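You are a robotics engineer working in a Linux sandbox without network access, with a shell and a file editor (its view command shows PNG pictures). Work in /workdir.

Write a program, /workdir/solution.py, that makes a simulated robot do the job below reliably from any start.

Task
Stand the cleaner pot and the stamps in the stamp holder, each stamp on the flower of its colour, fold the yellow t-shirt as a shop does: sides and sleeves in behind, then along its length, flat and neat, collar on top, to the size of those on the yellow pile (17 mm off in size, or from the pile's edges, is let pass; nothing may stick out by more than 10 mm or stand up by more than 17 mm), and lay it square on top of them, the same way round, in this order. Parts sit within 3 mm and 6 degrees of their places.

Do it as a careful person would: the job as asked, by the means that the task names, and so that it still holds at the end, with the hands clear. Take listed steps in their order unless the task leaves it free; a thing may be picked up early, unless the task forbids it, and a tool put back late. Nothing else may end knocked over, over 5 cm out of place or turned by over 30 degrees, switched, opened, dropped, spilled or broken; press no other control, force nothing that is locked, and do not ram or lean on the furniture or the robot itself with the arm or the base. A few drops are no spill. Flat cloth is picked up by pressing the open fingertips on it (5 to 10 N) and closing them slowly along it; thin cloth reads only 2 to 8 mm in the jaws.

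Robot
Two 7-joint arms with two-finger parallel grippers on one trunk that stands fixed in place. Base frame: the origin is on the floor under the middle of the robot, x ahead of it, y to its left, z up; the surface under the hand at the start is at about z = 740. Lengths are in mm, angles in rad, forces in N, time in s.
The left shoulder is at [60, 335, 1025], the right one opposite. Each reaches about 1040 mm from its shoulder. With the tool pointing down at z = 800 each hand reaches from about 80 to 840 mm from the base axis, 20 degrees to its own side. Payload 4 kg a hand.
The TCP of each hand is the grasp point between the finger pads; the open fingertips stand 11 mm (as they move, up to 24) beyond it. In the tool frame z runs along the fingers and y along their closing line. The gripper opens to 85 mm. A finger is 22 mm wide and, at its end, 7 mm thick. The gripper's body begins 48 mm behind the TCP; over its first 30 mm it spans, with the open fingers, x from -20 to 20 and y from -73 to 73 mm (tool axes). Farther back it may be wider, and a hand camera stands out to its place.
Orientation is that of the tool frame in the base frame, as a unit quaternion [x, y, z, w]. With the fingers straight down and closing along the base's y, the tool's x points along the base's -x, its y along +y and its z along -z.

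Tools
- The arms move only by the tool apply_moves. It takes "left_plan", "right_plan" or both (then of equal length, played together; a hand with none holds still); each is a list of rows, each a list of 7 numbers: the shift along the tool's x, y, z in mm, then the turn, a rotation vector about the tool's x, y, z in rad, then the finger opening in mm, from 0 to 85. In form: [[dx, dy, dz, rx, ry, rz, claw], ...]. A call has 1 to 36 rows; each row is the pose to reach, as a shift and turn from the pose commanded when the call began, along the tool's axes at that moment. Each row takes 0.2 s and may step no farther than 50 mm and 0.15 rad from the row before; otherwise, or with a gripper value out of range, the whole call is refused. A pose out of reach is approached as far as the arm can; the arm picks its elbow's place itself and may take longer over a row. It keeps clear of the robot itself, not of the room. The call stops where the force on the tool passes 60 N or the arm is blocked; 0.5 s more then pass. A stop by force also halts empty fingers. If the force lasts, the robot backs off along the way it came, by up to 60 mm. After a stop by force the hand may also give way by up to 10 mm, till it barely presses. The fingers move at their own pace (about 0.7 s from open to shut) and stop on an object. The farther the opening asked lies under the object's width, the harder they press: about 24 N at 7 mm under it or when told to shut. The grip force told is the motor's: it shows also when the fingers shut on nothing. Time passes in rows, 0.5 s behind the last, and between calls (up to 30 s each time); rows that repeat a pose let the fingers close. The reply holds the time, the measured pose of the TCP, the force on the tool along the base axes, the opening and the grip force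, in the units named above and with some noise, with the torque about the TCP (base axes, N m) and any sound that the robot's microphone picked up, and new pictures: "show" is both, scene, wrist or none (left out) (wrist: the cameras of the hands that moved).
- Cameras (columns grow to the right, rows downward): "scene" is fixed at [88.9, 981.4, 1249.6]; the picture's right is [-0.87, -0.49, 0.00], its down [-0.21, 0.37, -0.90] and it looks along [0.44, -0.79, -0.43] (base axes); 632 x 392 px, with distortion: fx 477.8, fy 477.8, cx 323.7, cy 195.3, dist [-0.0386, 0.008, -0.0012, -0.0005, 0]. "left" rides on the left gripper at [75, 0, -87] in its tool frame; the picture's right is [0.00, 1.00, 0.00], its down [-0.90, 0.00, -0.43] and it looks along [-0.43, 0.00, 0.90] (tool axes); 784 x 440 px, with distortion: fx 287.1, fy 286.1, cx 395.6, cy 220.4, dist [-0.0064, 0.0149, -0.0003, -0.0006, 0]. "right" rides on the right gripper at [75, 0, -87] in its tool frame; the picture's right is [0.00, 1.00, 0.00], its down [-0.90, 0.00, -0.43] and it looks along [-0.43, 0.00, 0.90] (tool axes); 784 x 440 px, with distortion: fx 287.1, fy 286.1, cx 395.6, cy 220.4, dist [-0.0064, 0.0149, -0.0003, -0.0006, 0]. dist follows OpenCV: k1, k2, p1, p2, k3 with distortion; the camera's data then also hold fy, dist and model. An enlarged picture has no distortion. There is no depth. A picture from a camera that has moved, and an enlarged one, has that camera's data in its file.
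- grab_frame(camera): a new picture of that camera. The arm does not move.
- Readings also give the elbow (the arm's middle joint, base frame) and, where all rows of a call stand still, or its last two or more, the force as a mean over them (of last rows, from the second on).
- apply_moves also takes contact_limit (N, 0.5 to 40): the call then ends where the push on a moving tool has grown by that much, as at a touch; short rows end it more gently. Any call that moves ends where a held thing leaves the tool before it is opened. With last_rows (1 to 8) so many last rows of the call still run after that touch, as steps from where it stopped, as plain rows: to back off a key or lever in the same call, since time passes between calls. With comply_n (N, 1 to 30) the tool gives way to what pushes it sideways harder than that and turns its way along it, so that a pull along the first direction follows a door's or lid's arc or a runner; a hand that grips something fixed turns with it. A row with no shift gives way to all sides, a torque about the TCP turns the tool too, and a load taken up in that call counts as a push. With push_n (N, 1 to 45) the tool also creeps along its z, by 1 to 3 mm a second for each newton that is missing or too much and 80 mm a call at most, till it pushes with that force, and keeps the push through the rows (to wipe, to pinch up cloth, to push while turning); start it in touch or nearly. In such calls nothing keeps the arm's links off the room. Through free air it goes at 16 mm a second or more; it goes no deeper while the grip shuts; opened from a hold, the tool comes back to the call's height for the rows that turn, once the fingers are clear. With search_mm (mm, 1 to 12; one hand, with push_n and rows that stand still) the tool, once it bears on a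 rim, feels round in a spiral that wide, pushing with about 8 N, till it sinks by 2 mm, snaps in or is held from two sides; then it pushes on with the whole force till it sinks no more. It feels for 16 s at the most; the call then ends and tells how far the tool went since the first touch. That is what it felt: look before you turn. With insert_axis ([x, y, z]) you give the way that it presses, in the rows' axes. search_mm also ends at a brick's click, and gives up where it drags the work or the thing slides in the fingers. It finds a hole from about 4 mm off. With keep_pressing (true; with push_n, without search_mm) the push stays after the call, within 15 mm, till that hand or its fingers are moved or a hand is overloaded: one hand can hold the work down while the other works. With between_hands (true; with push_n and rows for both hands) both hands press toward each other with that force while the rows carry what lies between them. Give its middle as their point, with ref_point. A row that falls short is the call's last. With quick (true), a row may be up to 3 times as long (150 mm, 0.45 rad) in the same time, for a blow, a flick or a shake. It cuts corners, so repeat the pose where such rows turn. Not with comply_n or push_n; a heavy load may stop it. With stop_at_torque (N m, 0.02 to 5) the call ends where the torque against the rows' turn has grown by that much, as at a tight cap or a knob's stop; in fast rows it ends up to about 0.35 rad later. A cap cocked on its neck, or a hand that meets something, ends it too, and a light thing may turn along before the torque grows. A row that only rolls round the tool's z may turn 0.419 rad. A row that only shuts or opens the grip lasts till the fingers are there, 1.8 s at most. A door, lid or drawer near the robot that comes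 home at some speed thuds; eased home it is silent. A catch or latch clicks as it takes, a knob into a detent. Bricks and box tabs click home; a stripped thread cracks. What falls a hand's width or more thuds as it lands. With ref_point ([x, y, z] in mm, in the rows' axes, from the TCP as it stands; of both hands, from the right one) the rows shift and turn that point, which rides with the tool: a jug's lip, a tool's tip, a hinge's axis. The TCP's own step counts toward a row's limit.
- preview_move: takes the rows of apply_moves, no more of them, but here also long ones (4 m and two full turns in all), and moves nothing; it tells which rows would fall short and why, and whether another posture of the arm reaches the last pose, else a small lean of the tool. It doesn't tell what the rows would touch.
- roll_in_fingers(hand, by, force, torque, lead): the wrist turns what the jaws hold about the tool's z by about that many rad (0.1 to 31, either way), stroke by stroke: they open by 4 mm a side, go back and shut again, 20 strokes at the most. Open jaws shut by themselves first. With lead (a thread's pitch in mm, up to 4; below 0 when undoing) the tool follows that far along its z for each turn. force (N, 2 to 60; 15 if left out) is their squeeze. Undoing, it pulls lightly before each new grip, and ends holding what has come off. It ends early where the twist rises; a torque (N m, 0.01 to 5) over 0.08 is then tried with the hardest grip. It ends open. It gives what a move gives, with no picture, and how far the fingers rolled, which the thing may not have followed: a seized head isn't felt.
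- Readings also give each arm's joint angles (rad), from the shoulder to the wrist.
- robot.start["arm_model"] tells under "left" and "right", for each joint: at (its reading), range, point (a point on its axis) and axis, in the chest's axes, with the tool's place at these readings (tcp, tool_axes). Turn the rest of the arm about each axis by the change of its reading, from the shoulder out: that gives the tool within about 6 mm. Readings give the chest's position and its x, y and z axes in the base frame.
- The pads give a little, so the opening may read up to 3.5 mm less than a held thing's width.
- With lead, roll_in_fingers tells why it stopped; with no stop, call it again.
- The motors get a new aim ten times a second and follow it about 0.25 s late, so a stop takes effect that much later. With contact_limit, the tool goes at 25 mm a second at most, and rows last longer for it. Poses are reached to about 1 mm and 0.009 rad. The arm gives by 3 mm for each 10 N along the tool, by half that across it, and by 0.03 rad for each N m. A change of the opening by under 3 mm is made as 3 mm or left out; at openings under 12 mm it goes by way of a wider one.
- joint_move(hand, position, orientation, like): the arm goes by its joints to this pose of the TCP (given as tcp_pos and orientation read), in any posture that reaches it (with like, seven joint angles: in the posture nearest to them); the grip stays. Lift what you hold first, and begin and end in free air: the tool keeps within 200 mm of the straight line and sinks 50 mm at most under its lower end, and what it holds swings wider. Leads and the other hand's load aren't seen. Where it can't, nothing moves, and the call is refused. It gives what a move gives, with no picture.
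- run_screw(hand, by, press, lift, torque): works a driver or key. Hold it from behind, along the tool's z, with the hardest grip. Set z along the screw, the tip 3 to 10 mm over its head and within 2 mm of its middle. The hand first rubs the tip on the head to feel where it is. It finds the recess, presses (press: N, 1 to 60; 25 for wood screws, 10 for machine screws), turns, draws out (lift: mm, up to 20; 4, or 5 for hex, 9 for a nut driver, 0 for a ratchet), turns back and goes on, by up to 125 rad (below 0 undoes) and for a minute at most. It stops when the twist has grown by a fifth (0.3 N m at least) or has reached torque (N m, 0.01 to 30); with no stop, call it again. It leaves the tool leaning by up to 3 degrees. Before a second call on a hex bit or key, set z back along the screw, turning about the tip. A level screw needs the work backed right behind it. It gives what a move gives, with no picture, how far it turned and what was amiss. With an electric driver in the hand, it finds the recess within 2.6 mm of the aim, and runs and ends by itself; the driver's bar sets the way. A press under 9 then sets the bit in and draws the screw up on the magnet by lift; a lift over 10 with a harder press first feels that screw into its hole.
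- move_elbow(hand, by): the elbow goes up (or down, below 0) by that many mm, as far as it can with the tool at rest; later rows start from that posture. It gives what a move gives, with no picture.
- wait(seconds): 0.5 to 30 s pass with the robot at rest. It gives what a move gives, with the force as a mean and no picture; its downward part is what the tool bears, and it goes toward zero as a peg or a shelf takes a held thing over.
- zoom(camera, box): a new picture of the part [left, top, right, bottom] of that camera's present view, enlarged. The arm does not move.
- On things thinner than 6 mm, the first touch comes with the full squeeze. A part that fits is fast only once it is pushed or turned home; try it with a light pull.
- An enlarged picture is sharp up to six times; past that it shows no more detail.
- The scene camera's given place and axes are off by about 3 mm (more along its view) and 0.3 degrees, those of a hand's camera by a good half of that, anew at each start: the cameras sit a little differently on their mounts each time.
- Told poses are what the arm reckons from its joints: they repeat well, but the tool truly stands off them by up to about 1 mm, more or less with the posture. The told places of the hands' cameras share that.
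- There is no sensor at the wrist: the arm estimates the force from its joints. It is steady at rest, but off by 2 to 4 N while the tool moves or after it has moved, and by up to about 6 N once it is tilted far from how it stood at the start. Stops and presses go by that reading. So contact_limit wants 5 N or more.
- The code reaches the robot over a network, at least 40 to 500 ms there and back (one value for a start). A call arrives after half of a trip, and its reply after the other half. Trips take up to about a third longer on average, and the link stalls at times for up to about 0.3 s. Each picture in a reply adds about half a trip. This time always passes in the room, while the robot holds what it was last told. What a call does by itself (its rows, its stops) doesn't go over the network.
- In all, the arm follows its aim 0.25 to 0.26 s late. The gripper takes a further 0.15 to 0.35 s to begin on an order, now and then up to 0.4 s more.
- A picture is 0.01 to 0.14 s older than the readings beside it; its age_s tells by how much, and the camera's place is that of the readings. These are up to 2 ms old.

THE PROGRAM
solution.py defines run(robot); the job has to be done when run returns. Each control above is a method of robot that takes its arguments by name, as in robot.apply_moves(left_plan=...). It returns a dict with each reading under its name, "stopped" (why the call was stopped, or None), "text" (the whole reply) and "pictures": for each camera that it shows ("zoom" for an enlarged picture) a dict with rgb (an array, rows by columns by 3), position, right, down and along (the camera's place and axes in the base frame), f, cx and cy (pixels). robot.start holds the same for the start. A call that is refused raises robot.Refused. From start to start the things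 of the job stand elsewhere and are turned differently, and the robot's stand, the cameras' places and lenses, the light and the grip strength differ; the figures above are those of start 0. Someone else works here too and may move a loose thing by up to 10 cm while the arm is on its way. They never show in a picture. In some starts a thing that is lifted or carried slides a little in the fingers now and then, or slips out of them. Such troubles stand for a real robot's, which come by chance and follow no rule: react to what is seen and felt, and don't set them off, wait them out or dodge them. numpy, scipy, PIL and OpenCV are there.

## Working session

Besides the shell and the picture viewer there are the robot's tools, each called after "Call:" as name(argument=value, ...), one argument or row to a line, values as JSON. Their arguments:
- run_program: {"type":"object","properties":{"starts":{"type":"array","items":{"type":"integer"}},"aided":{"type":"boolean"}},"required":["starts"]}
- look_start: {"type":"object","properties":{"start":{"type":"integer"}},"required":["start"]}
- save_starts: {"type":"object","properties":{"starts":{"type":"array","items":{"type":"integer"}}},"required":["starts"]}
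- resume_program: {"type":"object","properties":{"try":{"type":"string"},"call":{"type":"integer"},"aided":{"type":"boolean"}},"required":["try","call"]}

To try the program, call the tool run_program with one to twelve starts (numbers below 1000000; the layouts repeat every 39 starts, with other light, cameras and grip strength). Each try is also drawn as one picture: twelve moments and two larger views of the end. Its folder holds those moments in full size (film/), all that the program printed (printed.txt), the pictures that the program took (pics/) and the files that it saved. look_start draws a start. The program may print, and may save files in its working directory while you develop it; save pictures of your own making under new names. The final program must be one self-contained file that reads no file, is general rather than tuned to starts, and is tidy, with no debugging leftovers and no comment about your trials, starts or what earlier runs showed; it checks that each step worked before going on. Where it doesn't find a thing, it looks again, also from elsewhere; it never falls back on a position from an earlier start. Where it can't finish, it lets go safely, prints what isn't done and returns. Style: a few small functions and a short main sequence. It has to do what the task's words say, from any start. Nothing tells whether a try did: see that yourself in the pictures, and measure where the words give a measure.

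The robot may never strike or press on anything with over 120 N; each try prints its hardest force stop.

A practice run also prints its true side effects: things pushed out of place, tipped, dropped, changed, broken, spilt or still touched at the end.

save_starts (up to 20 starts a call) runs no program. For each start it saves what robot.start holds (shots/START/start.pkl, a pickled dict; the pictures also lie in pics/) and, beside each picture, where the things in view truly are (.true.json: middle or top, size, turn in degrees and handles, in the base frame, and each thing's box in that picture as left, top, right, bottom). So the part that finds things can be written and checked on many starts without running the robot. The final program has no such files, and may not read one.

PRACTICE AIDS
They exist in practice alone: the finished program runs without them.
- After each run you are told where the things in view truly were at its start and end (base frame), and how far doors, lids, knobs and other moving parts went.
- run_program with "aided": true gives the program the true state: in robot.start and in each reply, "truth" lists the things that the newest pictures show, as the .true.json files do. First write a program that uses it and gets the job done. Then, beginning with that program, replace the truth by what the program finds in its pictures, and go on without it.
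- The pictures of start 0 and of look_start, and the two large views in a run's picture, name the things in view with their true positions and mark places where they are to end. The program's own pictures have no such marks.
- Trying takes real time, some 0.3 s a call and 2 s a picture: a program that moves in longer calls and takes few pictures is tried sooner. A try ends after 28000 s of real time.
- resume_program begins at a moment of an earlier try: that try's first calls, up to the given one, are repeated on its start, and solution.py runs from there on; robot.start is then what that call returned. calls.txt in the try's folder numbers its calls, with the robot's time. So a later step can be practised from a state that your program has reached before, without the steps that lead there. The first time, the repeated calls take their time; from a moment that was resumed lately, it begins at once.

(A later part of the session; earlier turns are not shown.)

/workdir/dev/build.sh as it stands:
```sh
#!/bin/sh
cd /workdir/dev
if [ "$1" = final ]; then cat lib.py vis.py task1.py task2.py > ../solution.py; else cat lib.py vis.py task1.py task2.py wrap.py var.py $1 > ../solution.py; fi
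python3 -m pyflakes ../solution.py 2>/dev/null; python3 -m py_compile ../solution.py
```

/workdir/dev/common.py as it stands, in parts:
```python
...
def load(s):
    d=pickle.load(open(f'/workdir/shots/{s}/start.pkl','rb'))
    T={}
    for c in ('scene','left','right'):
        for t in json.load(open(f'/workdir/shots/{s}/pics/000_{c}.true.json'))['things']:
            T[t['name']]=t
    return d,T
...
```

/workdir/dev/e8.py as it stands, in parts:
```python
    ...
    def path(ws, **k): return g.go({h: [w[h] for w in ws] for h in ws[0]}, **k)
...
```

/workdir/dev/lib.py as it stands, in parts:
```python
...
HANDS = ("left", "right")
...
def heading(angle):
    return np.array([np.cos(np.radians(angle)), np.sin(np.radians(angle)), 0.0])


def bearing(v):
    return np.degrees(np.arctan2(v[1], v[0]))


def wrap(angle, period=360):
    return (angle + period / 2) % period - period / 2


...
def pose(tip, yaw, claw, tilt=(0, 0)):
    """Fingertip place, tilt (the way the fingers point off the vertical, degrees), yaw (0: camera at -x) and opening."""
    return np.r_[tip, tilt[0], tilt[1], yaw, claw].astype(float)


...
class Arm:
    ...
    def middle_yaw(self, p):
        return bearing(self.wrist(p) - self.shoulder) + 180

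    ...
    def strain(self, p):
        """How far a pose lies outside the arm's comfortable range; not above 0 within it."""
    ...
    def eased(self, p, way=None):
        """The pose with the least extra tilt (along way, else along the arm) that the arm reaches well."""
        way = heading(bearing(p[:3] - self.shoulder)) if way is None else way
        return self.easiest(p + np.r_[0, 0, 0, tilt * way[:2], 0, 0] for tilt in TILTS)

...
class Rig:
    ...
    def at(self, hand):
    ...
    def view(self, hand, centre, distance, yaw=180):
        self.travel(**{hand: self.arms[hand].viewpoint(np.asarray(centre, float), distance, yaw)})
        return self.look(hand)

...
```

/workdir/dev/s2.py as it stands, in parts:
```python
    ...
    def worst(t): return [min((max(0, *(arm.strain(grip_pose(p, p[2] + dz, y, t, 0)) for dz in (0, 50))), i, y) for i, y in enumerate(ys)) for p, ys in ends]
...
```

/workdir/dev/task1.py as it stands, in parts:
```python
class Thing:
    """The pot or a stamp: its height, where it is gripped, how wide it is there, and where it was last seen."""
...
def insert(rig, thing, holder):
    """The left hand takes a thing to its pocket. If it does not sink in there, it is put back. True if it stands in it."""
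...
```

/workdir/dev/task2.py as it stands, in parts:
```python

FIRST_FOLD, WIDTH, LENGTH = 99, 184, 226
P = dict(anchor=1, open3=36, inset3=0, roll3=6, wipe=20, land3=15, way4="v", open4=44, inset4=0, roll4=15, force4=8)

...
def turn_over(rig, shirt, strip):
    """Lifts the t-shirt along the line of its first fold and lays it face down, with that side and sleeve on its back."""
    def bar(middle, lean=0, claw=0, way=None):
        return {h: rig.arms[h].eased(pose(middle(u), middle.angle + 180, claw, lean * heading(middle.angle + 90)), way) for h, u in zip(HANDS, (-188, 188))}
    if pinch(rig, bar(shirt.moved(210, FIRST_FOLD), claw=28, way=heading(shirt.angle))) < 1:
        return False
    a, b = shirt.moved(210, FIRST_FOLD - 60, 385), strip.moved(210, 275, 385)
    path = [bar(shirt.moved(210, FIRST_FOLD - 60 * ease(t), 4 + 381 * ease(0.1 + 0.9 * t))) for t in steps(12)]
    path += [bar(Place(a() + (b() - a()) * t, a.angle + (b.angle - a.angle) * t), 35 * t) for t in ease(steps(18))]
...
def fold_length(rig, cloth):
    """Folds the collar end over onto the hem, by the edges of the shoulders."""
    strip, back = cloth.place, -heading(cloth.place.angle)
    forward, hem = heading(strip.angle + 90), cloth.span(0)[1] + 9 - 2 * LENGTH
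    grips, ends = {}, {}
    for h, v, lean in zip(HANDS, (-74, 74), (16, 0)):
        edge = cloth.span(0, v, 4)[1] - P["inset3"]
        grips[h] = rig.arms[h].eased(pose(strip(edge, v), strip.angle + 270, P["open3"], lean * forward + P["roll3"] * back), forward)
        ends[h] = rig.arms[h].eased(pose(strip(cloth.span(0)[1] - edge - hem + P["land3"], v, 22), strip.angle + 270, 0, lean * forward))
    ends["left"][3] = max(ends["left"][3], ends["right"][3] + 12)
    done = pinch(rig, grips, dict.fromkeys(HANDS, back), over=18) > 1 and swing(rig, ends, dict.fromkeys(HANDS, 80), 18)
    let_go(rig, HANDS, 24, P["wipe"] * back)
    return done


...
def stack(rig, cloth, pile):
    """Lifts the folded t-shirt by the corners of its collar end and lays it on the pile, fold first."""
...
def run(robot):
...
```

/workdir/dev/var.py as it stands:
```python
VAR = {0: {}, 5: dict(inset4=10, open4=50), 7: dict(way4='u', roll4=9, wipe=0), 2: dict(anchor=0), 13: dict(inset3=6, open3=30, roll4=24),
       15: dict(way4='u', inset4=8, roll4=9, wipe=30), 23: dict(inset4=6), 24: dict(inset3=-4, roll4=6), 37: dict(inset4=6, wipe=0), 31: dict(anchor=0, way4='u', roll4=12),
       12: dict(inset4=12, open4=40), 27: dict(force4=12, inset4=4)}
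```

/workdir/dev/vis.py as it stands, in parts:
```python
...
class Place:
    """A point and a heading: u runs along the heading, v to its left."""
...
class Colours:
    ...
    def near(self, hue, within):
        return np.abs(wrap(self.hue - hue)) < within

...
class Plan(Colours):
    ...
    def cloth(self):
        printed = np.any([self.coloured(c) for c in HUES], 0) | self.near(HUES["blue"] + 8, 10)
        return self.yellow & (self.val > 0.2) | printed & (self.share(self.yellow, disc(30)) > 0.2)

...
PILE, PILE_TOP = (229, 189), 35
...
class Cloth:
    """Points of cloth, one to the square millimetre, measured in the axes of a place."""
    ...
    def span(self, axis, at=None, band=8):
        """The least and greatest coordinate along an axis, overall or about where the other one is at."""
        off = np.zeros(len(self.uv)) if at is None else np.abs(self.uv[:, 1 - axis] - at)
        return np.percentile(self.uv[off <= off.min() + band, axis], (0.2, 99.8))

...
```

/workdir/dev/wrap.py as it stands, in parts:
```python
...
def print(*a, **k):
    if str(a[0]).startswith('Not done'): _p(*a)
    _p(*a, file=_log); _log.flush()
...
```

```bash
cd /workdir; python3 - <<'E'
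t=open('dev/task2.py').read()
t=t.replace('99, 184, 226','99, 184, 224')
t=t.replace('''    forward, hem = heading(strip.angle + 90), cloth.span(0)[1] + 9 - 2 * LENGTH
''','''    forward, collar = heading(strip.angle + 90), cloth.span(0)[1]
''')
t=t.replace('''strip(cloth.span(0)[1] - edge - hem + P["land3"], v, 22)''','''strip(2 * (collar - LENGTH) - 9 - edge + P["land3"], v, 22)''').replace('land3=15','land3=18')
open('dev/task2.py','w').write(t)
E
cat > dev/mock.py <<'E'
"""Kinematic dry run (vision replaced by truth, no physics): exceptions, strain, hand spacing. mock.py N.. ; env PILE=dx,dy,angle"""
import sys,os,json,inspect,collections
sys.path.insert(0,'/workdir/dev'); os.chdir('/tmp')
exec(''.join(open(f'/workdir/dev/{f}.py').read() for f in ('lib','vis','task1','task2')))
from common import load
np.set_printoptions(precision=0,suppress=True,linewidth=200)
PILES={0:(490,-423),2:(499,-511),5:(414,-280),7:(490,-391),13:(629,-352),15:(530,-450),23:(656,-569),24:(636,-485),31:(501,-329),37:(564,-310),38:(479,-368)}
if os.path.exists('/workdir/dev/piles.json'): PILES.update({int(k):v for k,v in json.load(open('/workdir/dev/piles.json')).items()})
class Mock:
    class Refused(Exception): pass
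    def __init__(s,n):
        s.start,s.T=load(n); s.lay=json.load(open('/workdir/dev/layouts.json'))[str(n)]; s.n=n
        s.r=dict(s.start,stopped=None,text=''); s.arms={h:Arm(s.start,h) for h in HANDS}; s.worst=collections.defaultdict(float); s.w=4; s.close={}
    def set(s,h,p,R):
        s.r[h+'_tcp_pos']=list(p); s.r[h+'_orientation']=list(R.as_quat()); s.r[h+'_joint angles']=[0]*7
    def apply_moves(s,**k):
        where='/'.join(f.function for f in inspect.stack(0)[::-1][3:-1] if f.function not in('go','follow','run','fold_shirt','fill_holder','stand_in_holder','<genexpr>')); body={}
        for h in HANDS:
            rows=np.array(k.get(h+'_plan',[[0]*6+[s.r[h+'_width']]]*len(k.get('left_plan') or k['right_plan']))); assert len(rows)<=36
            d=np.diff(np.vstack([np.zeros(7),rows]),axis=0); assert np.linalg.norm(d[:,:3],axis=1).max()<=50.01,d
            R=Rotation.from_quat(s.r[h+'_orientation']); p=np.array(s.r[h+'_tcp_pos']); arm=s.arms[h]; body[h]=[]
            for r in rows:
                Q=R*Rotation.from_rotvec(r[3:6]); z=Q.apply(Z); c=p+R.apply(r[:3]); tilt=heading(bearing(z))*np.degrees(np.arccos(-z[2]))
                x=(Rotation.from_rotvec(np.radians([-tilt[1],tilt[0],0]))*Q).apply([-1,0,0]); P_=pose(c+24*z,bearing(x),0,tilt)
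                if h+'_plan' in k:
                    for key,v in (('strain',arm.strain(P_)-12),('roll',abs(wrap(P_[5]-arm.middle_yaw(P_)))-150),('tilt',np.hypot(*tilt[:2])-55)): s.worst[where,h,key]=max(s.worst[where,h,key],v)
                body[h].append(c+Q.apply([(0,0,10),(0,30,-60),(0,-30,-60),(60,0,-95),(0,0,-120),(0,0,-180),(0,0,-240),(0,0,-309)]))
            if h+'_plan' in k: s.set(h,p+R.apply(rows[-1,:3]),R*Rotation.from_rotvec(rows[-1,3:6])); s.r[h+'_width']=max(s.w,rows[-1,6])
        rad=np.array([12,25,25,35,42,45,48,60])
        gap=min((np.linalg.norm(a[:,None]-b[None],axis=2)-rad[:,None]-rad[None]).min() for a,b in zip(*body.values()))
        s.worst[where,'','near']=max(s.worst[where,'','near'],25-gap)
        s.r['time']+=.5+.2*len(rows); return dict(s.r)
    def joint_move(s,hand,position,orientation,like): s.set(hand,position,Rotation.from_quat(orientation)); return dict(s.r)
def rect(place,poly):
    U,V=np.meshgrid(np.arange(-20,470.,1.5),np.arange(-130,270.,1.5),indexing='ij')
    m=cv2.fillPoly(np.zeros(U.shape,np.uint8),[((np.array(poly)+(20,130))/1.5)[:,::-1].astype(np.int32)],1)>0
    return Cloth(place(U[m],V[m]),place)
def main(n):
    global spot_holder,fit_outline,read_labels,spot_bare_patch,spot_pile,fit_pile,fit_shirt,measure
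    M=Mock(n); xs,ys=M.lay[:2]; H=Place((xs+45,ys+400,740)); at={}
    pl=[float(v) for v in os.environ['PILE'].split(',')] if 'PILE' in os.environ else None
    pile=Place((xs+pl[0],ys+pl[1],775),pl[2]) if pl else Place((*PILES.get(n,(xs-80,ys-380))[:2],775),(*PILES.get(n,(0,0)),0)[2])
    Rig.look=lambda *a,**k:dict(along=-Z); spot_holder=lambda c:H; fit_outline=lambda c,s,p,*a,**k:(1,p)
    read_labels=lambda c,p:(1-abs(p.angle),['purple','pink','orange','red','blue','green'],p); spot_bare_patch=lambda *a:Place((xs-190,ys-250,740) if xs<650 else (xs-130,ys+200,740))
    def spot(t,c,h):
        M.w=t.width; k=next((v for k,v in M.T.items() if k.startswith('cleaner' if t.is_pot else t.name)),None) or dict(centre=[xs+200,ys-300] if t.is_pot else [xs-150,ys+400],yaw=-90)
        at[t.name]=Place((*k['centre'][:2],740),k['yaw']+90); return at[t.name]
    Thing.spot=spot; Thing.fit=lambda t,c,near,holder=None:Place(near.origin,at[t.name].angle) if holder else near
    def pile_(c): M.w=4; return pile
    spot_pile=pile_; fit_pile=lambda c,r:pile; fit_shirt=lambda c,r=None:Place((xs,ys,740),9)
    def measure(rig,hand,place,length,across,pile,height=6):
        rig.view(hand,place(length/2,np.mean(across),height),1.35*np.ptp(across)+30)
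        if length<300: return rect(place,[(0,-92),(0,92),(215,92),(215,70),(224,53),(215,0),(224,-53),(215,-70),(215,-92)])
        if across[1]<200: return rect(place,[(5,-95),(5,88),(428,88),(436,70),(455,50),(440,0),(455,-55),(425,-95)])
        return rect(place,[(5,-100),(4,155),(264,155),(252,194),(346,242),(412,130),(455,45),(440,-8),(455,-60),(425,-92)])
    run(M); print(n,(xs,ys),pile.origin[:2],'t',round(M.r['time']),{'.'.join(k):round(v) for k,v in M.worst.items() if v>0})
for n in map(int,sys.argv[1:]): main(n)
E
nproc; time python3 dev/mock.py 0 2 5 23 24 37 13
```

```text
2/workdir/dev/mock.py:23: RuntimeWarning: invalid value encountered in arccos
  Q=R*Rotation.from_rotvec(r[3:6]); z=Q.apply(Z); c=p+R.apply(r[:3]); tilt=heading(bearing(z))*np.degrees(np.arccos(-z[2]))
Traceback (most recent call last):
  File "/workdir/dev/mock.py", line 57, in <module>
    for n in map(int,sys.argv[1:]): main(n)
                                    ~~~~^^^
  File "/workdir/dev/mock.py", line 56, in main
    run(M); print(n,(xs,ys),pile.origin[:2],'t',round(M.r['time']),{'.'.join(k):round(v) for k,v in M.worst.items() if v>0})
    ~~~^^^
  File "<string>", line 867, in run
  File "<string>", line 685, in fill_holder
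  File "<string>", line 676, in stand_in_holder
  File "<string>", line 650, in bring_nearer
  File "<string>", line 637, in set_down
  File "<string>", line 206, in travel
  File "<string>", line 185, in go
  File "/workdir/dev/mock.py", line 24, in apply_moves
    x=(Rotation.from_rotvec(np.radians([-tilt[1],tilt[0],0]))*Q).apply([-1,0,0]); P_=pose(c+24*z,bearing(x),0,tilt)
       ~~~~~~~~~~~~~~~~~~~~~~~~~~~~~~~~~~~~~~~~~~~~~~~~~~~~~~^~
  File "scipy/spatial/transform/_rotation.pyx", line 2692, in scipy.spatial.transform._rotation.Rotation.__mul__
  File "scipy/spatial/transform/_rotation.pyx", line 870, in scipy.spatial.transform._rotation.Rotation.__init__
ValueError: Found zero norm quaternions in `quat`.

real	0m0.531s
user	0m0.584s
sys	0m0.060s
```

```bash
cd /workdir; sed -i 's/np.degrees(np.arccos(-z\[2\]))/np.degrees(np.arccos(min(1,-z[2])))/' dev/mock.py; time python3 dev/mock.py 0 2 5 23 24 37 13
```

```text
0 (576, 1) [ 490. -423.] t 264 {'stack.left.roll': 1}
2 (526, -99) [ 499. -511.] t 269 {'stack/pinch/travel.left.roll': 1, 'stack.left.roll': 4}
5 (526, 51) [ 414. -280.] t 246 {'measure/view/travel..near': 15, 'fold_length/swing..near': 15, 'fold_length/let_go..near': 18}
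23 (726, -149) [ 656. -569.] t 271 {'fold_length/pinch/travel.left.tilt': 0, 'fold_length/pinch.left.tilt': 0}
24 (676, -99) [ 636. -485.] t 272 {'fold_length/let_go.right.strain': 3}
37 (676, 51) [ 564. -310.] t 267 {'turn_over/pinch/travel..near': 62, 'turn_over/pinch..near': 36, 'measure/view/travel..near': 12, 'fold_length/swing..near': 11, 'fold_length/let_go..near': 14}
13 (626, 1) [ 629. -352.] t 268 {'fold_length/let_go.right.strain': 4, 'fold_length/let_go..near': 0, 'stack.left.roll': 0}
real	0m5.246s
user	0m5.373s
sys	0m0.028s
```

```bash
cd /workdir; python3 - <<'E'
t=open('dev/task2.py').read()
t=t.replace('''    def bar(middle, lean=0, claw=0, way=None):
        return {h: rig.arms[h].eased(pose(middle(u), middle.angle + 180, claw, lean * heading(middle.angle + 90)), way) for h, u in zip(HANDS, (-188, 188))}
''','''    def bar(middle, lean=0, claw=0, way=None):
        along, tilt = heading(middle.angle), lean * heading(middle.angle + 90)
        right = rig.arms["right"].eased(pose(middle(188), middle.angle + 180, claw, tilt), way)
        aside = max(right[3:5] @ along[:2] - 25, 0) * along
        return dict(left=rig.arms["left"].eased(pose(middle(-188), middle.angle + 180, claw, tilt + aside), way), right=right)
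''')
open('dev/task2.py','w').write(t)
E
python3 dev/mock.py 37 20 1 18; dev/build.sh
```

```text
37 (676, 51) [ 564. -310.] t 267 {'turn_over/pinch/travel..near': 13, 'measure/view/travel..near': 12, 'fold_length/swing..near': 11, 'fold_length/let_go..near': 14}
20 (676, 1) [ 596. -379.] t 267 {}
1 (626, 51) [ 546. -329.] t 266 {'measure/view/travel..near': 5, 'fold_length/swing..near': 3, 'fold_length/let_go.right.strain': 3, 'fold_length/let_go..near': 6}
18 (676, 1) [ 596. -379.] t 265 {}
```

Call:
run_program(
  starts=[39,44,46,41,52,54,62,63,76,70,51,66],
  aided=true,
)

```text
start 39: the program ran to its end; ended at 136 s after 60 calls; force stops 0; side effects: none; picture: runs/015_start39/film.png
truly, at the start (base frame, mm): red fabric stamp middle [400.0, 540.0, 764.0], turned -64.0 degrees; blue fabric stamp middle [437.0, 249.0, 764.0], turned -86.0 degrees; green fabric stamp middle [364.0, 431.0, 764.0], turned -52.0 degrees; purple fabric stamp middle [446.0, 479.0, 764.0], turned -11.0 degrees; pink fabric stamp middle [440.0, 320.0, 764.0], turned -90.0 degrees; orange fabric stamp middle [479.0, 380.0, 764.0], turned -86.0 degrees; cleaner pot middle [707.0, -271.0, 769.0], turned 169.0 degrees; yellow t-shirt middle [576.0, 1.0, 742.0], its own corners (two of the hem, then the upper outer ends) [[321.0, 129.0, 742.0], [373.0, -200.0, 742.0], [729.0, -230.0, 743.0], [650.0, 268.0, 743.0]], the middle of its top edge [776.0, 33.0, 742.0], 100% lying open; stamp holder middle [621.0, 400.0, 751.0], turned -90.0 degrees; leaflet middle [866.0, 385.0, 873.0], turned -84.0 degrees
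truly, at the end (base frame, mm): red fabric stamp middle [400.0, 540.0, 764.0], turned -64.0 degrees; blue fabric stamp middle [437.0, 249.0, 764.0], turned -86.0 degrees; green fabric stamp middle [364.0, 431.0, 764.0], turned -52.0 degrees; purple fabric stamp middle [446.0, 479.0, 764.0], turned -11.0 degrees; pink fabric stamp middle [440.0, 320.0, 764.0], turned -90.0 degrees; orange fabric stamp middle [479.0, 380.0, 764.0], turned -86.0 degrees; cleaner pot middle [707.0, -271.0, 769.0], turned 169.0 degrees; yellow t-shirt middle [576.0, 1.0, 742.0], its own corners (two of the hem, then the upper outer ends) [[321.0, 129.0, 742.0], [373.0, -200.0, 742.0], [729.0, -230.0, 743.0], [650.0, 268.0, 743.0]], the middle of its top edge [776.0, 33.0, 742.0], 100% lying open; folded yellow t-shirt middle [490.0, -424.0, 771.0], turned -72.0 degrees; folded yellow t-shirt middle [492.0, -428.0, 750.0], turned -74.0 degrees; stamp holder middle [621.0, 400.0, 751.0], turned -90.0 degrees
Not done: the cleaner pot does not go into the holder

start 44: the program ran to its end; ended at 522 s after 340 calls; force stops 0; side effects: none; picture: runs/015_start44/film.png
truly, at the start (base frame, mm): red fabric stamp middle [333.0, 562.0, 764.0], turned -87.0 degrees; blue fabric stamp middle [400.0, 339.0, 764.0], turned -100.0 degrees; green fabric stamp middle [307.0, 460.0, 764.0], turned -136.0 degrees; purple fabric stamp middle [502.0, 587.0, 764.0], turned -67.0 degrees; pink fabric stamp middle [317.0, 256.0, 764.0], turned -105.0 degrees; orange fabric stamp middle [371.0, 403.0, 764.0], turned -89.0 degrees; cleaner pot middle [621.0, -222.0, 769.0], turned -86.0 degrees; yellow t-shirt middle [526.0, 51.0, 742.0], its own corners (two of the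 hem, then the upper outer ends) [[271.0, 179.0, 742.0], [323.0, -150.0, 742.0], [679.0, -180.0, 743.0], [600.0, 318.0, 743.0]], the middle of its top edge [726.0, 83.0, 742.0], 100% lying open; stamp holder middle [571.0, 450.0, 751.0], turned -90.0 degrees; leaflet middle [824.0, 478.0, 873.0], turned -98.0 degrees; folded yellow t-shirt middle [414.0, -280.0, 771.0], turned -85.0 degrees
truly, at the end (base frame, mm): red fabric stamp middle [506.0, 507.0, 777.0], turned -90.0 degrees; blue fabric stamp middle [507.0, 450.0, 777.0], turned -90.0 degrees; green fabric stamp middle [507.0, 391.0, 777.0], turned -90.0 degrees; purple fabric stamp middle [573.0, 508.0, 777.0], turned -90.0 degrees; pink fabric stamp middle [572.0, 449.0, 777.0], turned -90.0 degrees; orange fabric stamp middle [572.0, 393.0, 777.0], turned -89.0 degrees; cleaner pot middle [634.0, 451.0, 782.0], turned -42.0 degrees; yellow t-shirt middle [474.0, 219.0, 752.0], its own corners (two of the hem, then the upper outer ends) [[445.0, 317.0, 750.0], [491.0, 317.0, 753.0], [418.0, 215.0, 755.0], [533.0, 255.0, 758.0]], the middle of its top edge [489.0, 331.0, 755.0], 26% lying open; stamp holder middle [571.0, 450.0, 751.0], turned -90.0 degrees; folded yellow t-shirt middle [414.0, -280.0, 771.0], turned -85.0 degrees; folded yellow t-shirt middle [416.0, -285.0, 750.0], turned -88.0 degrees
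Not done: the t-shirt is not on the pile

start 46: the program ran to its end; ended at 727 s after 396 calls; force stops 0; side effects: none; picture: runs/015_start46/film.png
truly, at the start (base frame, mm): red fabric stamp middle [336.0, 517.0, 764.0], turned -72.0 degrees; blue fabric stamp middle [438.0, 221.0, 764.0], turned -109.0 degrees; green fabric stamp middle [393.0, 336.0, 764.0], turned 149.0 degrees; purple fabric stamp middle [343.0, 450.0, 764.0], turned -69.0 degrees; pink fabric stamp middle [311.0, 360.0, 764.0], turned -115.0 degrees; orange fabric stamp middle [436.0, 451.0, 764.0], turned -160.0 degrees; cleaner pot middle [744.0, -298.0, 769.0], turned -146.0 degrees; yellow t-shirt middle [526.0, 1.0, 742.0], its own corners (two of the hem, then the upper outer ends) [[271.0, 129.0, 742.0], [323.0, -200.0, 742.0], [679.0, -230.0, 743.0], [600.0, 268.0, 743.0]], the middle of its top edge [726.0, 33.0, 742.0], 100% lying open; stamp holder middle [571.0, 400.0, 751.0], turned -90.0 degrees
truly, at the end (base frame, mm): red fabric stamp middle [506.0, 392.0, 776.0], turned 45.0 degrees; blue fabric stamp middle [438.0, 221.0, 764.0], turned -109.0 degrees; green fabric stamp middle [393.0, 336.0, 764.0], turned 149.0 degrees; purple fabric stamp middle [571.0, 459.0, 777.0], turned -90.0 degrees; pink fabric stamp middle [572.0, 400.0, 777.0], turned -89.0 degrees; orange fabric stamp middle [572.0, 343.0, 777.0], turned -90.0 degrees; cleaner pot middle [633.0, 400.0, 782.0], turned -57.0 degrees; yellow t-shirt middle [526.0, 1.0, 742.0], its own corners (two of the hem, then the upper outer ends) [[271.0, 129.0, 742.0], [323.0, -200.0, 742.0], [679.0, -230.0, 743.0], [600.0, 268.0, 743.0]], the middle of its top edge [726.0, 33.0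, 742.0], 100% lying open; folded yellow t-shirt middle [490.0, -391.0, 771.0], turned -71.0 degrees; folded yellow t-shirt middle [492.0, -396.0, 750.0], turned -74.0 degrees; stamp holder middle [571.0, 400.0, 751.0], turned -90.0 degrees
Not done: the red stamp does not go into the holder

start 41: the program ran to its end; ended at 152 s after 92 calls; force stops 0; side effects: none; picture: runs/015_start41/film.png
truly, at the start (base frame, mm): red fabric stamp middle [398.0, 452.0, 764.0], turned -70.0 degrees; blue fabric stamp middle [368.0, 104.0, 764.0], turned -48.0 degrees; green fabric stamp middle [411.0, 216.0, 764.0], turned -56.0 degrees; purple fabric stamp middle [299.0, 316.0, 764.0], turned -177.0 degrees; pink fabric stamp middle [299.0, 139.0, 764.0], turned -81.0 degrees; orange fabric stamp middle [419.0, 373.0, 764.0], turned -49.0 degrees; cleaner pot middle [698.0, -400.0, 769.0], turned -105.0 degrees; yellow t-shirt middle [526.0, -99.0, 742.0], its own corners (two of the hem, then the upper outer ends) [[271.0, 29.0, 742.0], [323.0, -300.0, 742.0], [679.0, -330.0, 743.0], [600.0, 168.0, 743.0]], the middle of its top edge [726.0, -67.0, 742.0], 100% lying open; stamp holder middle [571.0, 300.0, 751.0], turned -90.0 degrees; leaflet middle [790.0, 310.0, 873.0], turned -92.0 degrees
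truly, at the end (base frame, mm): red fabric stamp middle [398.0, 452.0, 764.0], turned -70.0 degrees; blue fabric stamp middle [368.0, 104.0, 764.0], turned -48.0 degrees; green fabric stamp middle [411.0, 216.0, 764.0], turned -56.0 degrees; purple fabric stamp middle [572.0, 357.0, 777.0], turned -90.0 degrees; pink fabric stamp middle [299.0, 140.0, 764.0], turned -81.0 degrees; orange fabric stamp middle [419.0, 373.0, 764.0], turned -49.0 degrees; cleaner pot middle [633.0, 300.0, 782.0], turned -21.0 degrees; yellow t-shirt middle [526.0, -99.0, 742.0], its own corners (two of the hem, then the upper outer ends) [[271.0, 29.0, 742.0], [323.0, -300.0, 742.0], [679.0, -330.0, 743.0], [600.0, 168.0, 743.0]], the middle of its top edge [726.0, -67.0, 742.0], 100% lying open; folded yellow t-shirt middle [499.0, -511.0, 771.0], turned -75.0 degrees; folded yellow t-shirt middle [501.0, -513.0, 750.0], turned -78.0 degrees; stamp holder middle [571.0, 300.0, 751.0], turned -90.0 degrees
Not done: the stamp holder cannot be made out

start 52: the program ran to its end; ended at 490 s after 286 calls; force stops 0; side effects: none; picture: runs/015_start52/film.png
truly, at the start (base frame, mm): red fabric stamp middle [514.0, 565.0, 764.0], turned 35.0 degrees; blue fabric stamp middle [439.0, 225.0, 764.0], turned -91.0 degrees; green fabric stamp middle [397.0, 399.0, 764.0], turned 159.0 degrees; purple fabric stamp middle [423.0, 475.0, 764.0], turned -53.0 degrees; pink fabric stamp middle [421.0, 321.0, 764.0], turned -67.0 degrees; orange fabric stamp middle [504.0, 429.0, 764.0], turned -95.0 degrees; cleaner pot middle [876.0, -381.0, 769.0], turned 89.0 degrees; yellow t-shirt middle [626.0, 1.0, 742.0], its own corners (two of the hem, then the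 upper outer ends) [[371.0, 129.0, 742.0], [423.0, -200.0, 742.0], [779.0, -230.0, 743.0], [700.0, 268.0, 743.0]], the middle of its top edge [826.0, 33.0, 742.0], 100% lying open; stamp holder middle [671.0, 400.0, 751.0], turned -90.0 degrees; folded yellow t-shirt middle [629.0, -351.0, 771.0], turned -103.0 degrees; folded yellow t-shirt middle [625.0, -362.0, 750.0], turned -106.0 degrees; leaflet middle [911.0, 334.0, 873.0], turned -90.0 degrees
truly, at the end (base frame, mm): red fabric stamp middle [606.0, 458.0, 777.0], turned 90.0 degrees; blue fabric stamp middle [606.0, 400.0, 777.0], turned -90.0 degrees; green fabric stamp middle [606.0, 342.0, 777.0], turned 90.0 degrees; purple fabric stamp middle [671.0, 457.0, 777.0], turned -90.0 degrees; pink fabric stamp middle [671.0, 401.0, 777.0], turned -90.0 degrees; orange fabric stamp middle [671.0, 342.0, 777.0], turned -90.0 degrees; cleaner pot middle [733.0, 400.0, 782.0], turned -136.0 degrees; yellow t-shirt middle [472.0, 9.0, 747.0], its own corners (two of the hem, then the upper outer ends) [[450.0, 229.0, 755.0], [506.0, 235.0, 752.0], [416.0, -87.0, 759.0], [530.0, -107.0, 746.0]], the middle of its top edge [478.0, -184.0, 742.0], 50% lying open; folded yellow t-shirt middle [629.0, -351.0, 771.0], turned -103.0 degrees; folded yellow t-shirt middle [625.0, -362.0, 750.0], turned -106.0 degrees; stamp holder middle [671.0, 400.0, 751.0], turned -90.0 degrees
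Not done: the t-shirt is not folded along its length

start 54: the program ran to its end; ended at 143 s after 60 calls; force stops 0; side effects: none; picture: runs/015_start54/film.png
truly, at the start (base frame, mm): red fabric stamp middle [444.0, 487.0, 764.0], turned -73.0 degrees; blue fabric stamp middle [589.0, 193.0, 764.0], turned -150.0 degrees; green fabric stamp middle [424.0, 372.0, 764.0], turned -23.0 degrees; purple fabric stamp middle [493.0, 422.0, 764.0], turned -113.0 degrees; pink fabric stamp middle [394.0, 288.0, 764.0], turned -69.0 degrees; orange fabric stamp middle [498.0, 335.0, 764.0], turned -117.0 degrees; cleaner pot middle [727.0, -384.0, 769.0], turned 20.0 degrees; yellow t-shirt middle [626.0, -49.0, 742.0], its own corners (two of the hem, then the upper outer ends) [[371.0, 79.0, 742.0], [423.0, -250.0, 742.0], [779.0, -281.0, 743.0], [700.0, 218.0, 743.0]], the middle of its top edge [826.0, -17.0, 742.0], 100% lying open; stamp holder middle [671.0, 350.0, 751.0], turned -90.0 degrees; leaflet middle [916.0, 374.0, 873.0], turned -100.0 degrees
truly, at the end (base frame, mm): red fabric stamp middle [444.0, 487.0, 764.0], turned -73.0 degrees; blue fabric stamp middle [589.0, 193.0, 764.0], turned -150.0 degrees; green fabric stamp middle [424.0, 372.0, 764.0], turned -23.0 degrees; purple fabric stamp middle [493.0, 422.0, 764.0], turned -113.0 degrees; pink fabric stamp middle [394.0, 288.0, 764.0], turned -69.0 degrees; orange fabric stamp middle [498.0, 335.0, 764.0], turned -117.0 degrees; cleaner pot middle [727.0, -384.0, 769.0], turned 20.0 degrees; yellow t-shirt middle [626.0, -49.0, 742.0], its own corners (two of the hem, then the upper outer ends) [[371.0, 79.0, 742.0], [423.0, -250.0, 742.0], [779.0,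 -281.0, 743.0], [700.0, 218.0, 743.0]], the middle of its top edge [826.0, -17.0, 742.0], 100% lying open; folded yellow t-shirt middle [530.0, -450.0, 771.0], turned -96.0 degrees; folded yellow t-shirt middle [527.0, -464.0, 750.0], turned -98.0 degrees; stamp holder middle [671.0, 350.0, 751.0], turned -90.0 degrees
Not done: the cleaner pot does not go into the holder

start 62: the program ran to its end; ended at 40 s after 17 calls; force stops 0; side effects: none; picture: runs/015_start62/film.png
truly, at the start (base frame, mm): red fabric stamp middle [536.0, 365.0, 764.0], turned -83.0 degrees; blue fabric stamp middle [565.0, 86.0, 764.0], turned -121.0 degrees; green fabric stamp middle [600.0, 184.0, 764.0], turned -78.0 degrees; purple fabric stamp middle [540.0, 253.0, 764.0], turned -110.0 degrees; pink fabric stamp middle [502.0, 136.0, 764.0], turned -56.0 degrees; orange fabric stamp middle [621.0, 302.0, 764.0], turned -112.0 degrees; cleaner pot middle [769.0, -400.0, 769.0], turned -130.0 degrees; yellow t-shirt middle [726.0, -149.0, 742.0], its own corners (two of the hem, then the upper outer ends) [[471.0, -21.0, 742.0], [523.0, -350.0, 742.0], [879.0, -381.0, 743.0], [800.0, 118.0, 743.0]], the middle of its top edge [926.0, -118.0, 742.0], 100% lying open
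truly, at the end (base frame, mm): red fabric stamp middle [536.0, 365.0, 764.0], turned -83.0 degrees; blue fabric stamp middle [565.0, 86.0, 764.0], turned -121.0 degrees; green fabric stamp middle [600.0, 184.0, 764.0], turned -78.0 degrees; purple fabric stamp middle [540.0, 253.0, 764.0], turned -110.0 degrees; pink fabric stamp middle [502.0, 136.0, 764.0], turned -56.0 degrees; orange fabric stamp middle [621.0, 302.0, 764.0], turned -112.0 degrees; cleaner pot middle [769.0, -400.0, 769.0], turned -130.0 degrees; yellow t-shirt middle [726.0, -149.0, 742.0], its own corners (two of the hem, then the upper outer ends) [[471.0, -21.0, 742.0], [523.0, -350.0, 742.0], [879.0, -381.0, 743.0], [800.0, 118.0, 743.0]], the middle of its top edge [926.0, -118.0, 742.0], 100% lying open; folded yellow t-shirt middle [656.0, -569.0, 771.0], turned -75.0 degrees; folded yellow t-shirt middle [658.0, -571.0, 750.0], turned -77.0 degrees
Not done: the stamp holder cannot be made out

start 63: the program ran to its end; ended at 647 s after 390 calls; force stops 0; side effects: none; picture: runs/015_start63/film.png
truly, at the start (base frame, mm): red fabric stamp middle [520.0, 453.0, 764.0], turned -102.0 degrees; blue fabric stamp middle [600.0, 159.0, 764.0], turned -142.0 degrees; green fabric stamp middle [507.0, 298.0, 764.0], turned -67.0 degrees; purple fabric stamp middle [648.0, 447.0, 764.0], turned -105.0 degrees; pink fabric stamp middle [464.0, 161.0, 764.0], turned -42.0 degrees; orange fabric stamp middle [579.0, 279.0, 764.0], turned -162.0 degrees; cleaner pot middle [929.0, -316.0, 769.0], turned 118.0 degrees; yellow t-shirt middle [676.0, -99.0, 742.0], its own corners (two of the hem, then the upper outer ends) [[421.0, 29.0, 742.0], [473.0,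 -300.0, 742.0], [829.0, -331.0, 743.0], [750.0, 168.0, 743.0]], the middle of its top edge [876.0, -67.0, 742.0], 100% lying open; stamp holder middle [721.0, 300.0, 751.0], turned -90.0 degrees
truly, at the end (base frame, mm): red fabric stamp middle [657.0, 359.0, 777.0], turned -90.0 degrees; blue fabric stamp middle [657.0, 301.0, 777.0], turned -90.0 degrees; green fabric stamp middle [656.0, 243.0, 777.0], turned -90.0 degrees; purple fabric stamp middle [722.0, 359.0, 777.0], turned -90.0 degrees; pink fabric stamp middle [721.0, 301.0, 777.0], turned -90.0 degrees; orange fabric stamp middle [721.0, 243.0, 777.0], turned -90.0 degrees; cleaner pot middle [784.0, 300.0, 782.0], turned -126.0 degrees; yellow t-shirt middle [522.0, -61.0, 747.0], its own corners (two of the hem, then the upper outer ends) [[480.0, 162.0, 757.0], [540.0, 158.0, 751.0], [468.0, -160.0, 755.0], [578.0, -173.0, 745.0]], the middle of its top edge [529.0, -253.0, 742.0], 50% lying open; folded yellow t-shirt middle [636.0, -485.0, 771.0], turned -115.0 degrees; folded yellow t-shirt middle [630.0, -487.0, 750.0], turned -118.0 degrees
Not done: the t-shirt is not folded along its length

start 76: the program ran to its end; ended at 381 s after 214 calls; force stops 0; side effects: none; picture: runs/015_start76/film.png
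truly, at the start (base frame, mm): red fabric stamp middle [567.0, 612.0, 764.0], turned -59.0 degrees; blue fabric stamp middle [664.0, 323.0, 764.0], turned 13.0 degrees; green fabric stamp middle [566.0, 370.0, 764.0], turned -42.0 degrees; purple fabric stamp middle [579.0, 530.0, 764.0], turned -88.0 degrees; pink fabric stamp middle [511.0, 304.0, 764.0], turned -92.0 degrees; orange fabric stamp middle [478.0, 408.0, 764.0], turned -127.0 degrees; cleaner pot middle [828.0, -214.0, 769.0], turned 90.0 degrees; yellow t-shirt middle [676.0, 51.0, 742.0], its own corners (two of the hem, then the upper outer ends) [[421.0, 179.0, 742.0], [473.0, -150.0, 742.0], [829.0, -181.0, 743.0], [750.0, 318.0, 743.0]], the middle of its top edge [876.0, 83.0, 742.0], 100% lying open; stamp holder middle [721.0, 450.0, 751.0], turned -90.0 degrees; folded yellow t-shirt middle [564.0, -310.0, 771.0], turned -92.0 degrees; folded yellow t-shirt middle [563.0, -321.0, 750.0], turned -95.0 degrees
truly, at the end (base frame, mm): red fabric stamp middle [656.0, 507.0, 777.0], turned -90.0 degrees; blue fabric stamp middle [656.0, 449.0, 777.0], turned 90.0 degrees; green fabric stamp middle [656.0, 391.0, 777.0], turned -90.0 degrees; purple fabric stamp middle [721.0, 507.0, 777.0], turned -89.0 degrees; pink fabric stamp middle [721.0, 450.0, 777.0], turned -90.0 degrees; orange fabric stamp middle [721.0, 391.0, 777.0], turned -90.0 degrees; cleaner pot middle [783.0, 450.0, 782.0], turned 137.0 degrees; yellow t-shirt middle [528.0, 37.0, 750.0], its own corners (two of the hem, then the upper outer ends) [[478.0, 264.0, 744.0], [556.0, 219.0, 749.0], [510.0, -48.0, 754.0], [572.0, -53.0, 757.0]], the middle of its top edge [521.0, -143.0, 742.0], 52% lying open; folded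 yellow t-shirt middle [564.0, -310.0, 771.0], turned -92.0 degrees; folded yellow t-shirt middle [563.0, -321.0, 750.0], turned -95.0 degrees; stamp holder middle [720.0, 450.0, 751.0], turned -90.0 degrees
Not done: the t-shirt is not folded along its length

start 70: the program ran to its end; ended at 135 s after 60 calls; force stops 0; side effects: none; picture: runs/015_start70/film.png
truly, at the start (base frame, mm): red fabric stamp middle [515.0, 540.0, 764.0], turned -99.0 degrees; blue fabric stamp middle [511.0, 215.0, 764.0], turned -176.0 degrees; green fabric stamp middle [380.0, 421.0, 764.0], turned -57.0 degrees; purple fabric stamp middle [459.0, 473.0, 764.0], turned -98.0 degrees; pink fabric stamp middle [423.0, 241.0, 764.0], turned -39.0 degrees; orange fabric stamp middle [470.0, 375.0, 764.0], turned -89.0 degrees; cleaner pot middle [741.0, -305.0, 769.0], turned 173.0 degrees; yellow t-shirt middle [576.0, 1.0, 742.0], its own corners (two of the hem, then the upper outer ends) [[321.0, 129.0, 742.0], [373.0, -200.0, 742.0], [729.0, -230.0, 743.0], [650.0, 268.0, 743.0]], the middle of its top edge [776.0, 33.0, 742.0], 100% lying open; stamp holder middle [621.0, 400.0, 751.0], turned -90.0 degrees; folded yellow t-shirt middle [501.0, -329.0, 771.0], turned -75.0 degrees; folded yellow t-shirt middle [504.0, -331.0, 750.0], turned -78.0 degrees
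truly, at the end (base frame, mm): red fabric stamp middle [515.0, 540.0, 764.0], turned -99.0 degrees; blue fabric stamp middle [511.0, 215.0, 764.0], turned -176.0 degrees; green fabric stamp middle [380.0, 421.0, 764.0], turned -57.0 degrees; purple fabric stamp middle [459.0, 473.0, 764.0], turned -98.0 degrees; pink fabric stamp middle [423.0, 241.0, 764.0], turned -39.0 degrees; orange fabric stamp middle [470.0, 375.0, 764.0], turned -89.0 degrees; cleaner pot middle [741.0, -305.0, 769.0], turned 173.0 degrees; yellow t-shirt middle [576.0, 1.0, 742.0], its own corners (two of the hem, then the upper outer ends) [[321.0, 129.0, 742.0], [373.0, -200.0, 742.0], [729.0, -230.0, 743.0], [650.0, 268.0, 743.0]], the middle of its top edge [776.0, 33.0, 742.0], 100% lying open; folded yellow t-shirt middle [501.0, -329.0, 771.0], turned -75.0 degrees; folded yellow t-shirt middle [504.0, -331.0, 750.0], turned -78.0 degrees; stamp holder middle [621.0, 400.0, 751.0], turned -90.0 degrees
Not done: the cleaner pot does not go into the holder

start 51: the program ran to its end; ended at 672 s after 390 calls; force stops 0; side effects: none; picture: runs/015_start51/film.png
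truly, at the start (base frame, mm): red fabric stamp middle [464.0, 371.0, 764.0], turned -66.0 degrees; blue fabric stamp middle [610.0, 96.0, 764.0], turned -108.0 degrees; green fabric stamp middle [456.0, 277.0, 764.0], turned 168.0 degrees; purple fabric stamp middle [538.0, 344.0, 764.0], turned -127.0 degrees; pink fabric stamp middle [545.0, 129.0, 764.0], turned 82.0 degrees; orange fabric stamp middle [472.0, 121.0, 764.0], turned -124.0 degrees; cleaner pot middle [908.0, -477.0, 769.0], turned -176.0 degrees; yellow t-shirt middle [676.0, -149.0, 742.0], its own corners (two of the hem, then the upper outer ends) [[421.0, -21.0, 742.0], [473.0, -350.0, 742.0], [829.0, -381.0, 743.0], [750.0, 118.0, 743.0]], the middle of its top edge [876.0, -117.0, 742.0], 100% lying open
truly, at the end (base frame, mm): red fabric stamp middle [656.0, 307.0, 777.0], turned -90.0 degrees; blue fabric stamp middle [656.0, 249.0, 777.0], turned -90.0 degrees; green fabric stamp middle [656.0, 192.0, 777.0], turned 90.0 degrees; purple fabric stamp middle [721.0, 307.0, 777.0], turned -90.0 degrees; pink fabric stamp middle [722.0, 250.0, 777.0], turned 90.0 degrees; orange fabric stamp middle [721.0, 191.0, 777.0], turned -90.0 degrees; cleaner pot middle [782.0, 250.0, 782.0], turned -102.0 degrees; yellow t-shirt middle [523.0, -115.0, 747.0], its own corners (two of the hem, then the upper outer ends) [[502.0, 111.0, 757.0], [557.0, 116.0, 751.0], [464.0, -217.0, 762.0], [578.0, -235.0, 751.0]], the middle of its top edge [532.0, -312.0, 742.0], 50% lying open; folded yellow t-shirt middle [612.0, -565.0, 771.0], turned -68.0 degrees; folded yellow t-shirt middle [614.0, -572.0, 750.0], turned -71.0 degrees
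Not done: an arm cannot get to its place

start 66: the program ran to its end; ended at 175 s after 92 calls; force stops 0; side effects: none; picture: runs/015_start66/film.png
truly, at the start (base frame, mm): red fabric stamp middle [409.0, 368.0, 764.0], turned -95.0 degrees; blue fabric stamp middle [593.0, 109.0, 764.0], turned -2.0 degrees; green fabric stamp middle [410.0, 286.0, 764.0], turned 148.0 degrees; purple fabric stamp middle [594.0, 399.0, 764.0], turned -85.0 degrees; pink fabric stamp middle [398.0, 151.0, 764.0], turned -22.0 degrees; orange fabric stamp middle [533.0, 261.0, 764.0], turned -65.0 degrees; cleaner pot middle [865.0, -454.0, 769.0], turned 108.0 degrees; yellow t-shirt middle [626.0, -149.0, 742.0], its own corners (two of the hem, then the upper outer ends) [[371.0, -21.0, 742.0], [423.0, -350.0, 742.0], [779.0, -381.0, 743.0], [700.0, 118.0, 743.0]], the middle of its top edge [826.0, -117.0, 742.0], 100% lying open; stamp holder middle [671.0, 250.0, 751.0], turned -90.0 degrees
truly, at the end (base frame, mm): red fabric stamp middle [409.0, 368.0, 764.0], turned -95.0 degrees; blue fabric stamp middle [593.0, 109.0, 764.0], turned -2.0 degrees; green fabric stamp middle [410.0, 286.0, 764.0], turned 148.0 degrees; purple fabric stamp middle [672.0, 308.0, 777.0], turned -90.0 degrees; pink fabric stamp middle [398.0, 151.0, 764.0], turned -22.0 degrees; orange fabric stamp middle [533.0, 261.0, 764.0], turned -65.0 degrees; cleaner pot middle [734.0, 250.0, 782.0], turned -99.0 degrees; yellow t-shirt middle [626.0, -149.0, 742.0], its own corners (two of the hem, then the upper outer ends) [[371.0, -21.0, 742.0], [423.0, -350.0, 742.0], [779.0, -381.0, 743.0], [700.0, 118.0, 743.0]], the middle of its top edge [826.0,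 -117.0, 742.0], 100% lying open; folded yellow t-shirt middle [571.0, -552.0, 771.0], turned -108.0 degrees; folded yellow t-shirt middle [566.0, -559.0, 750.0], turned -111.0 degrees
Not done: the pink stamp does not go into the holder
```

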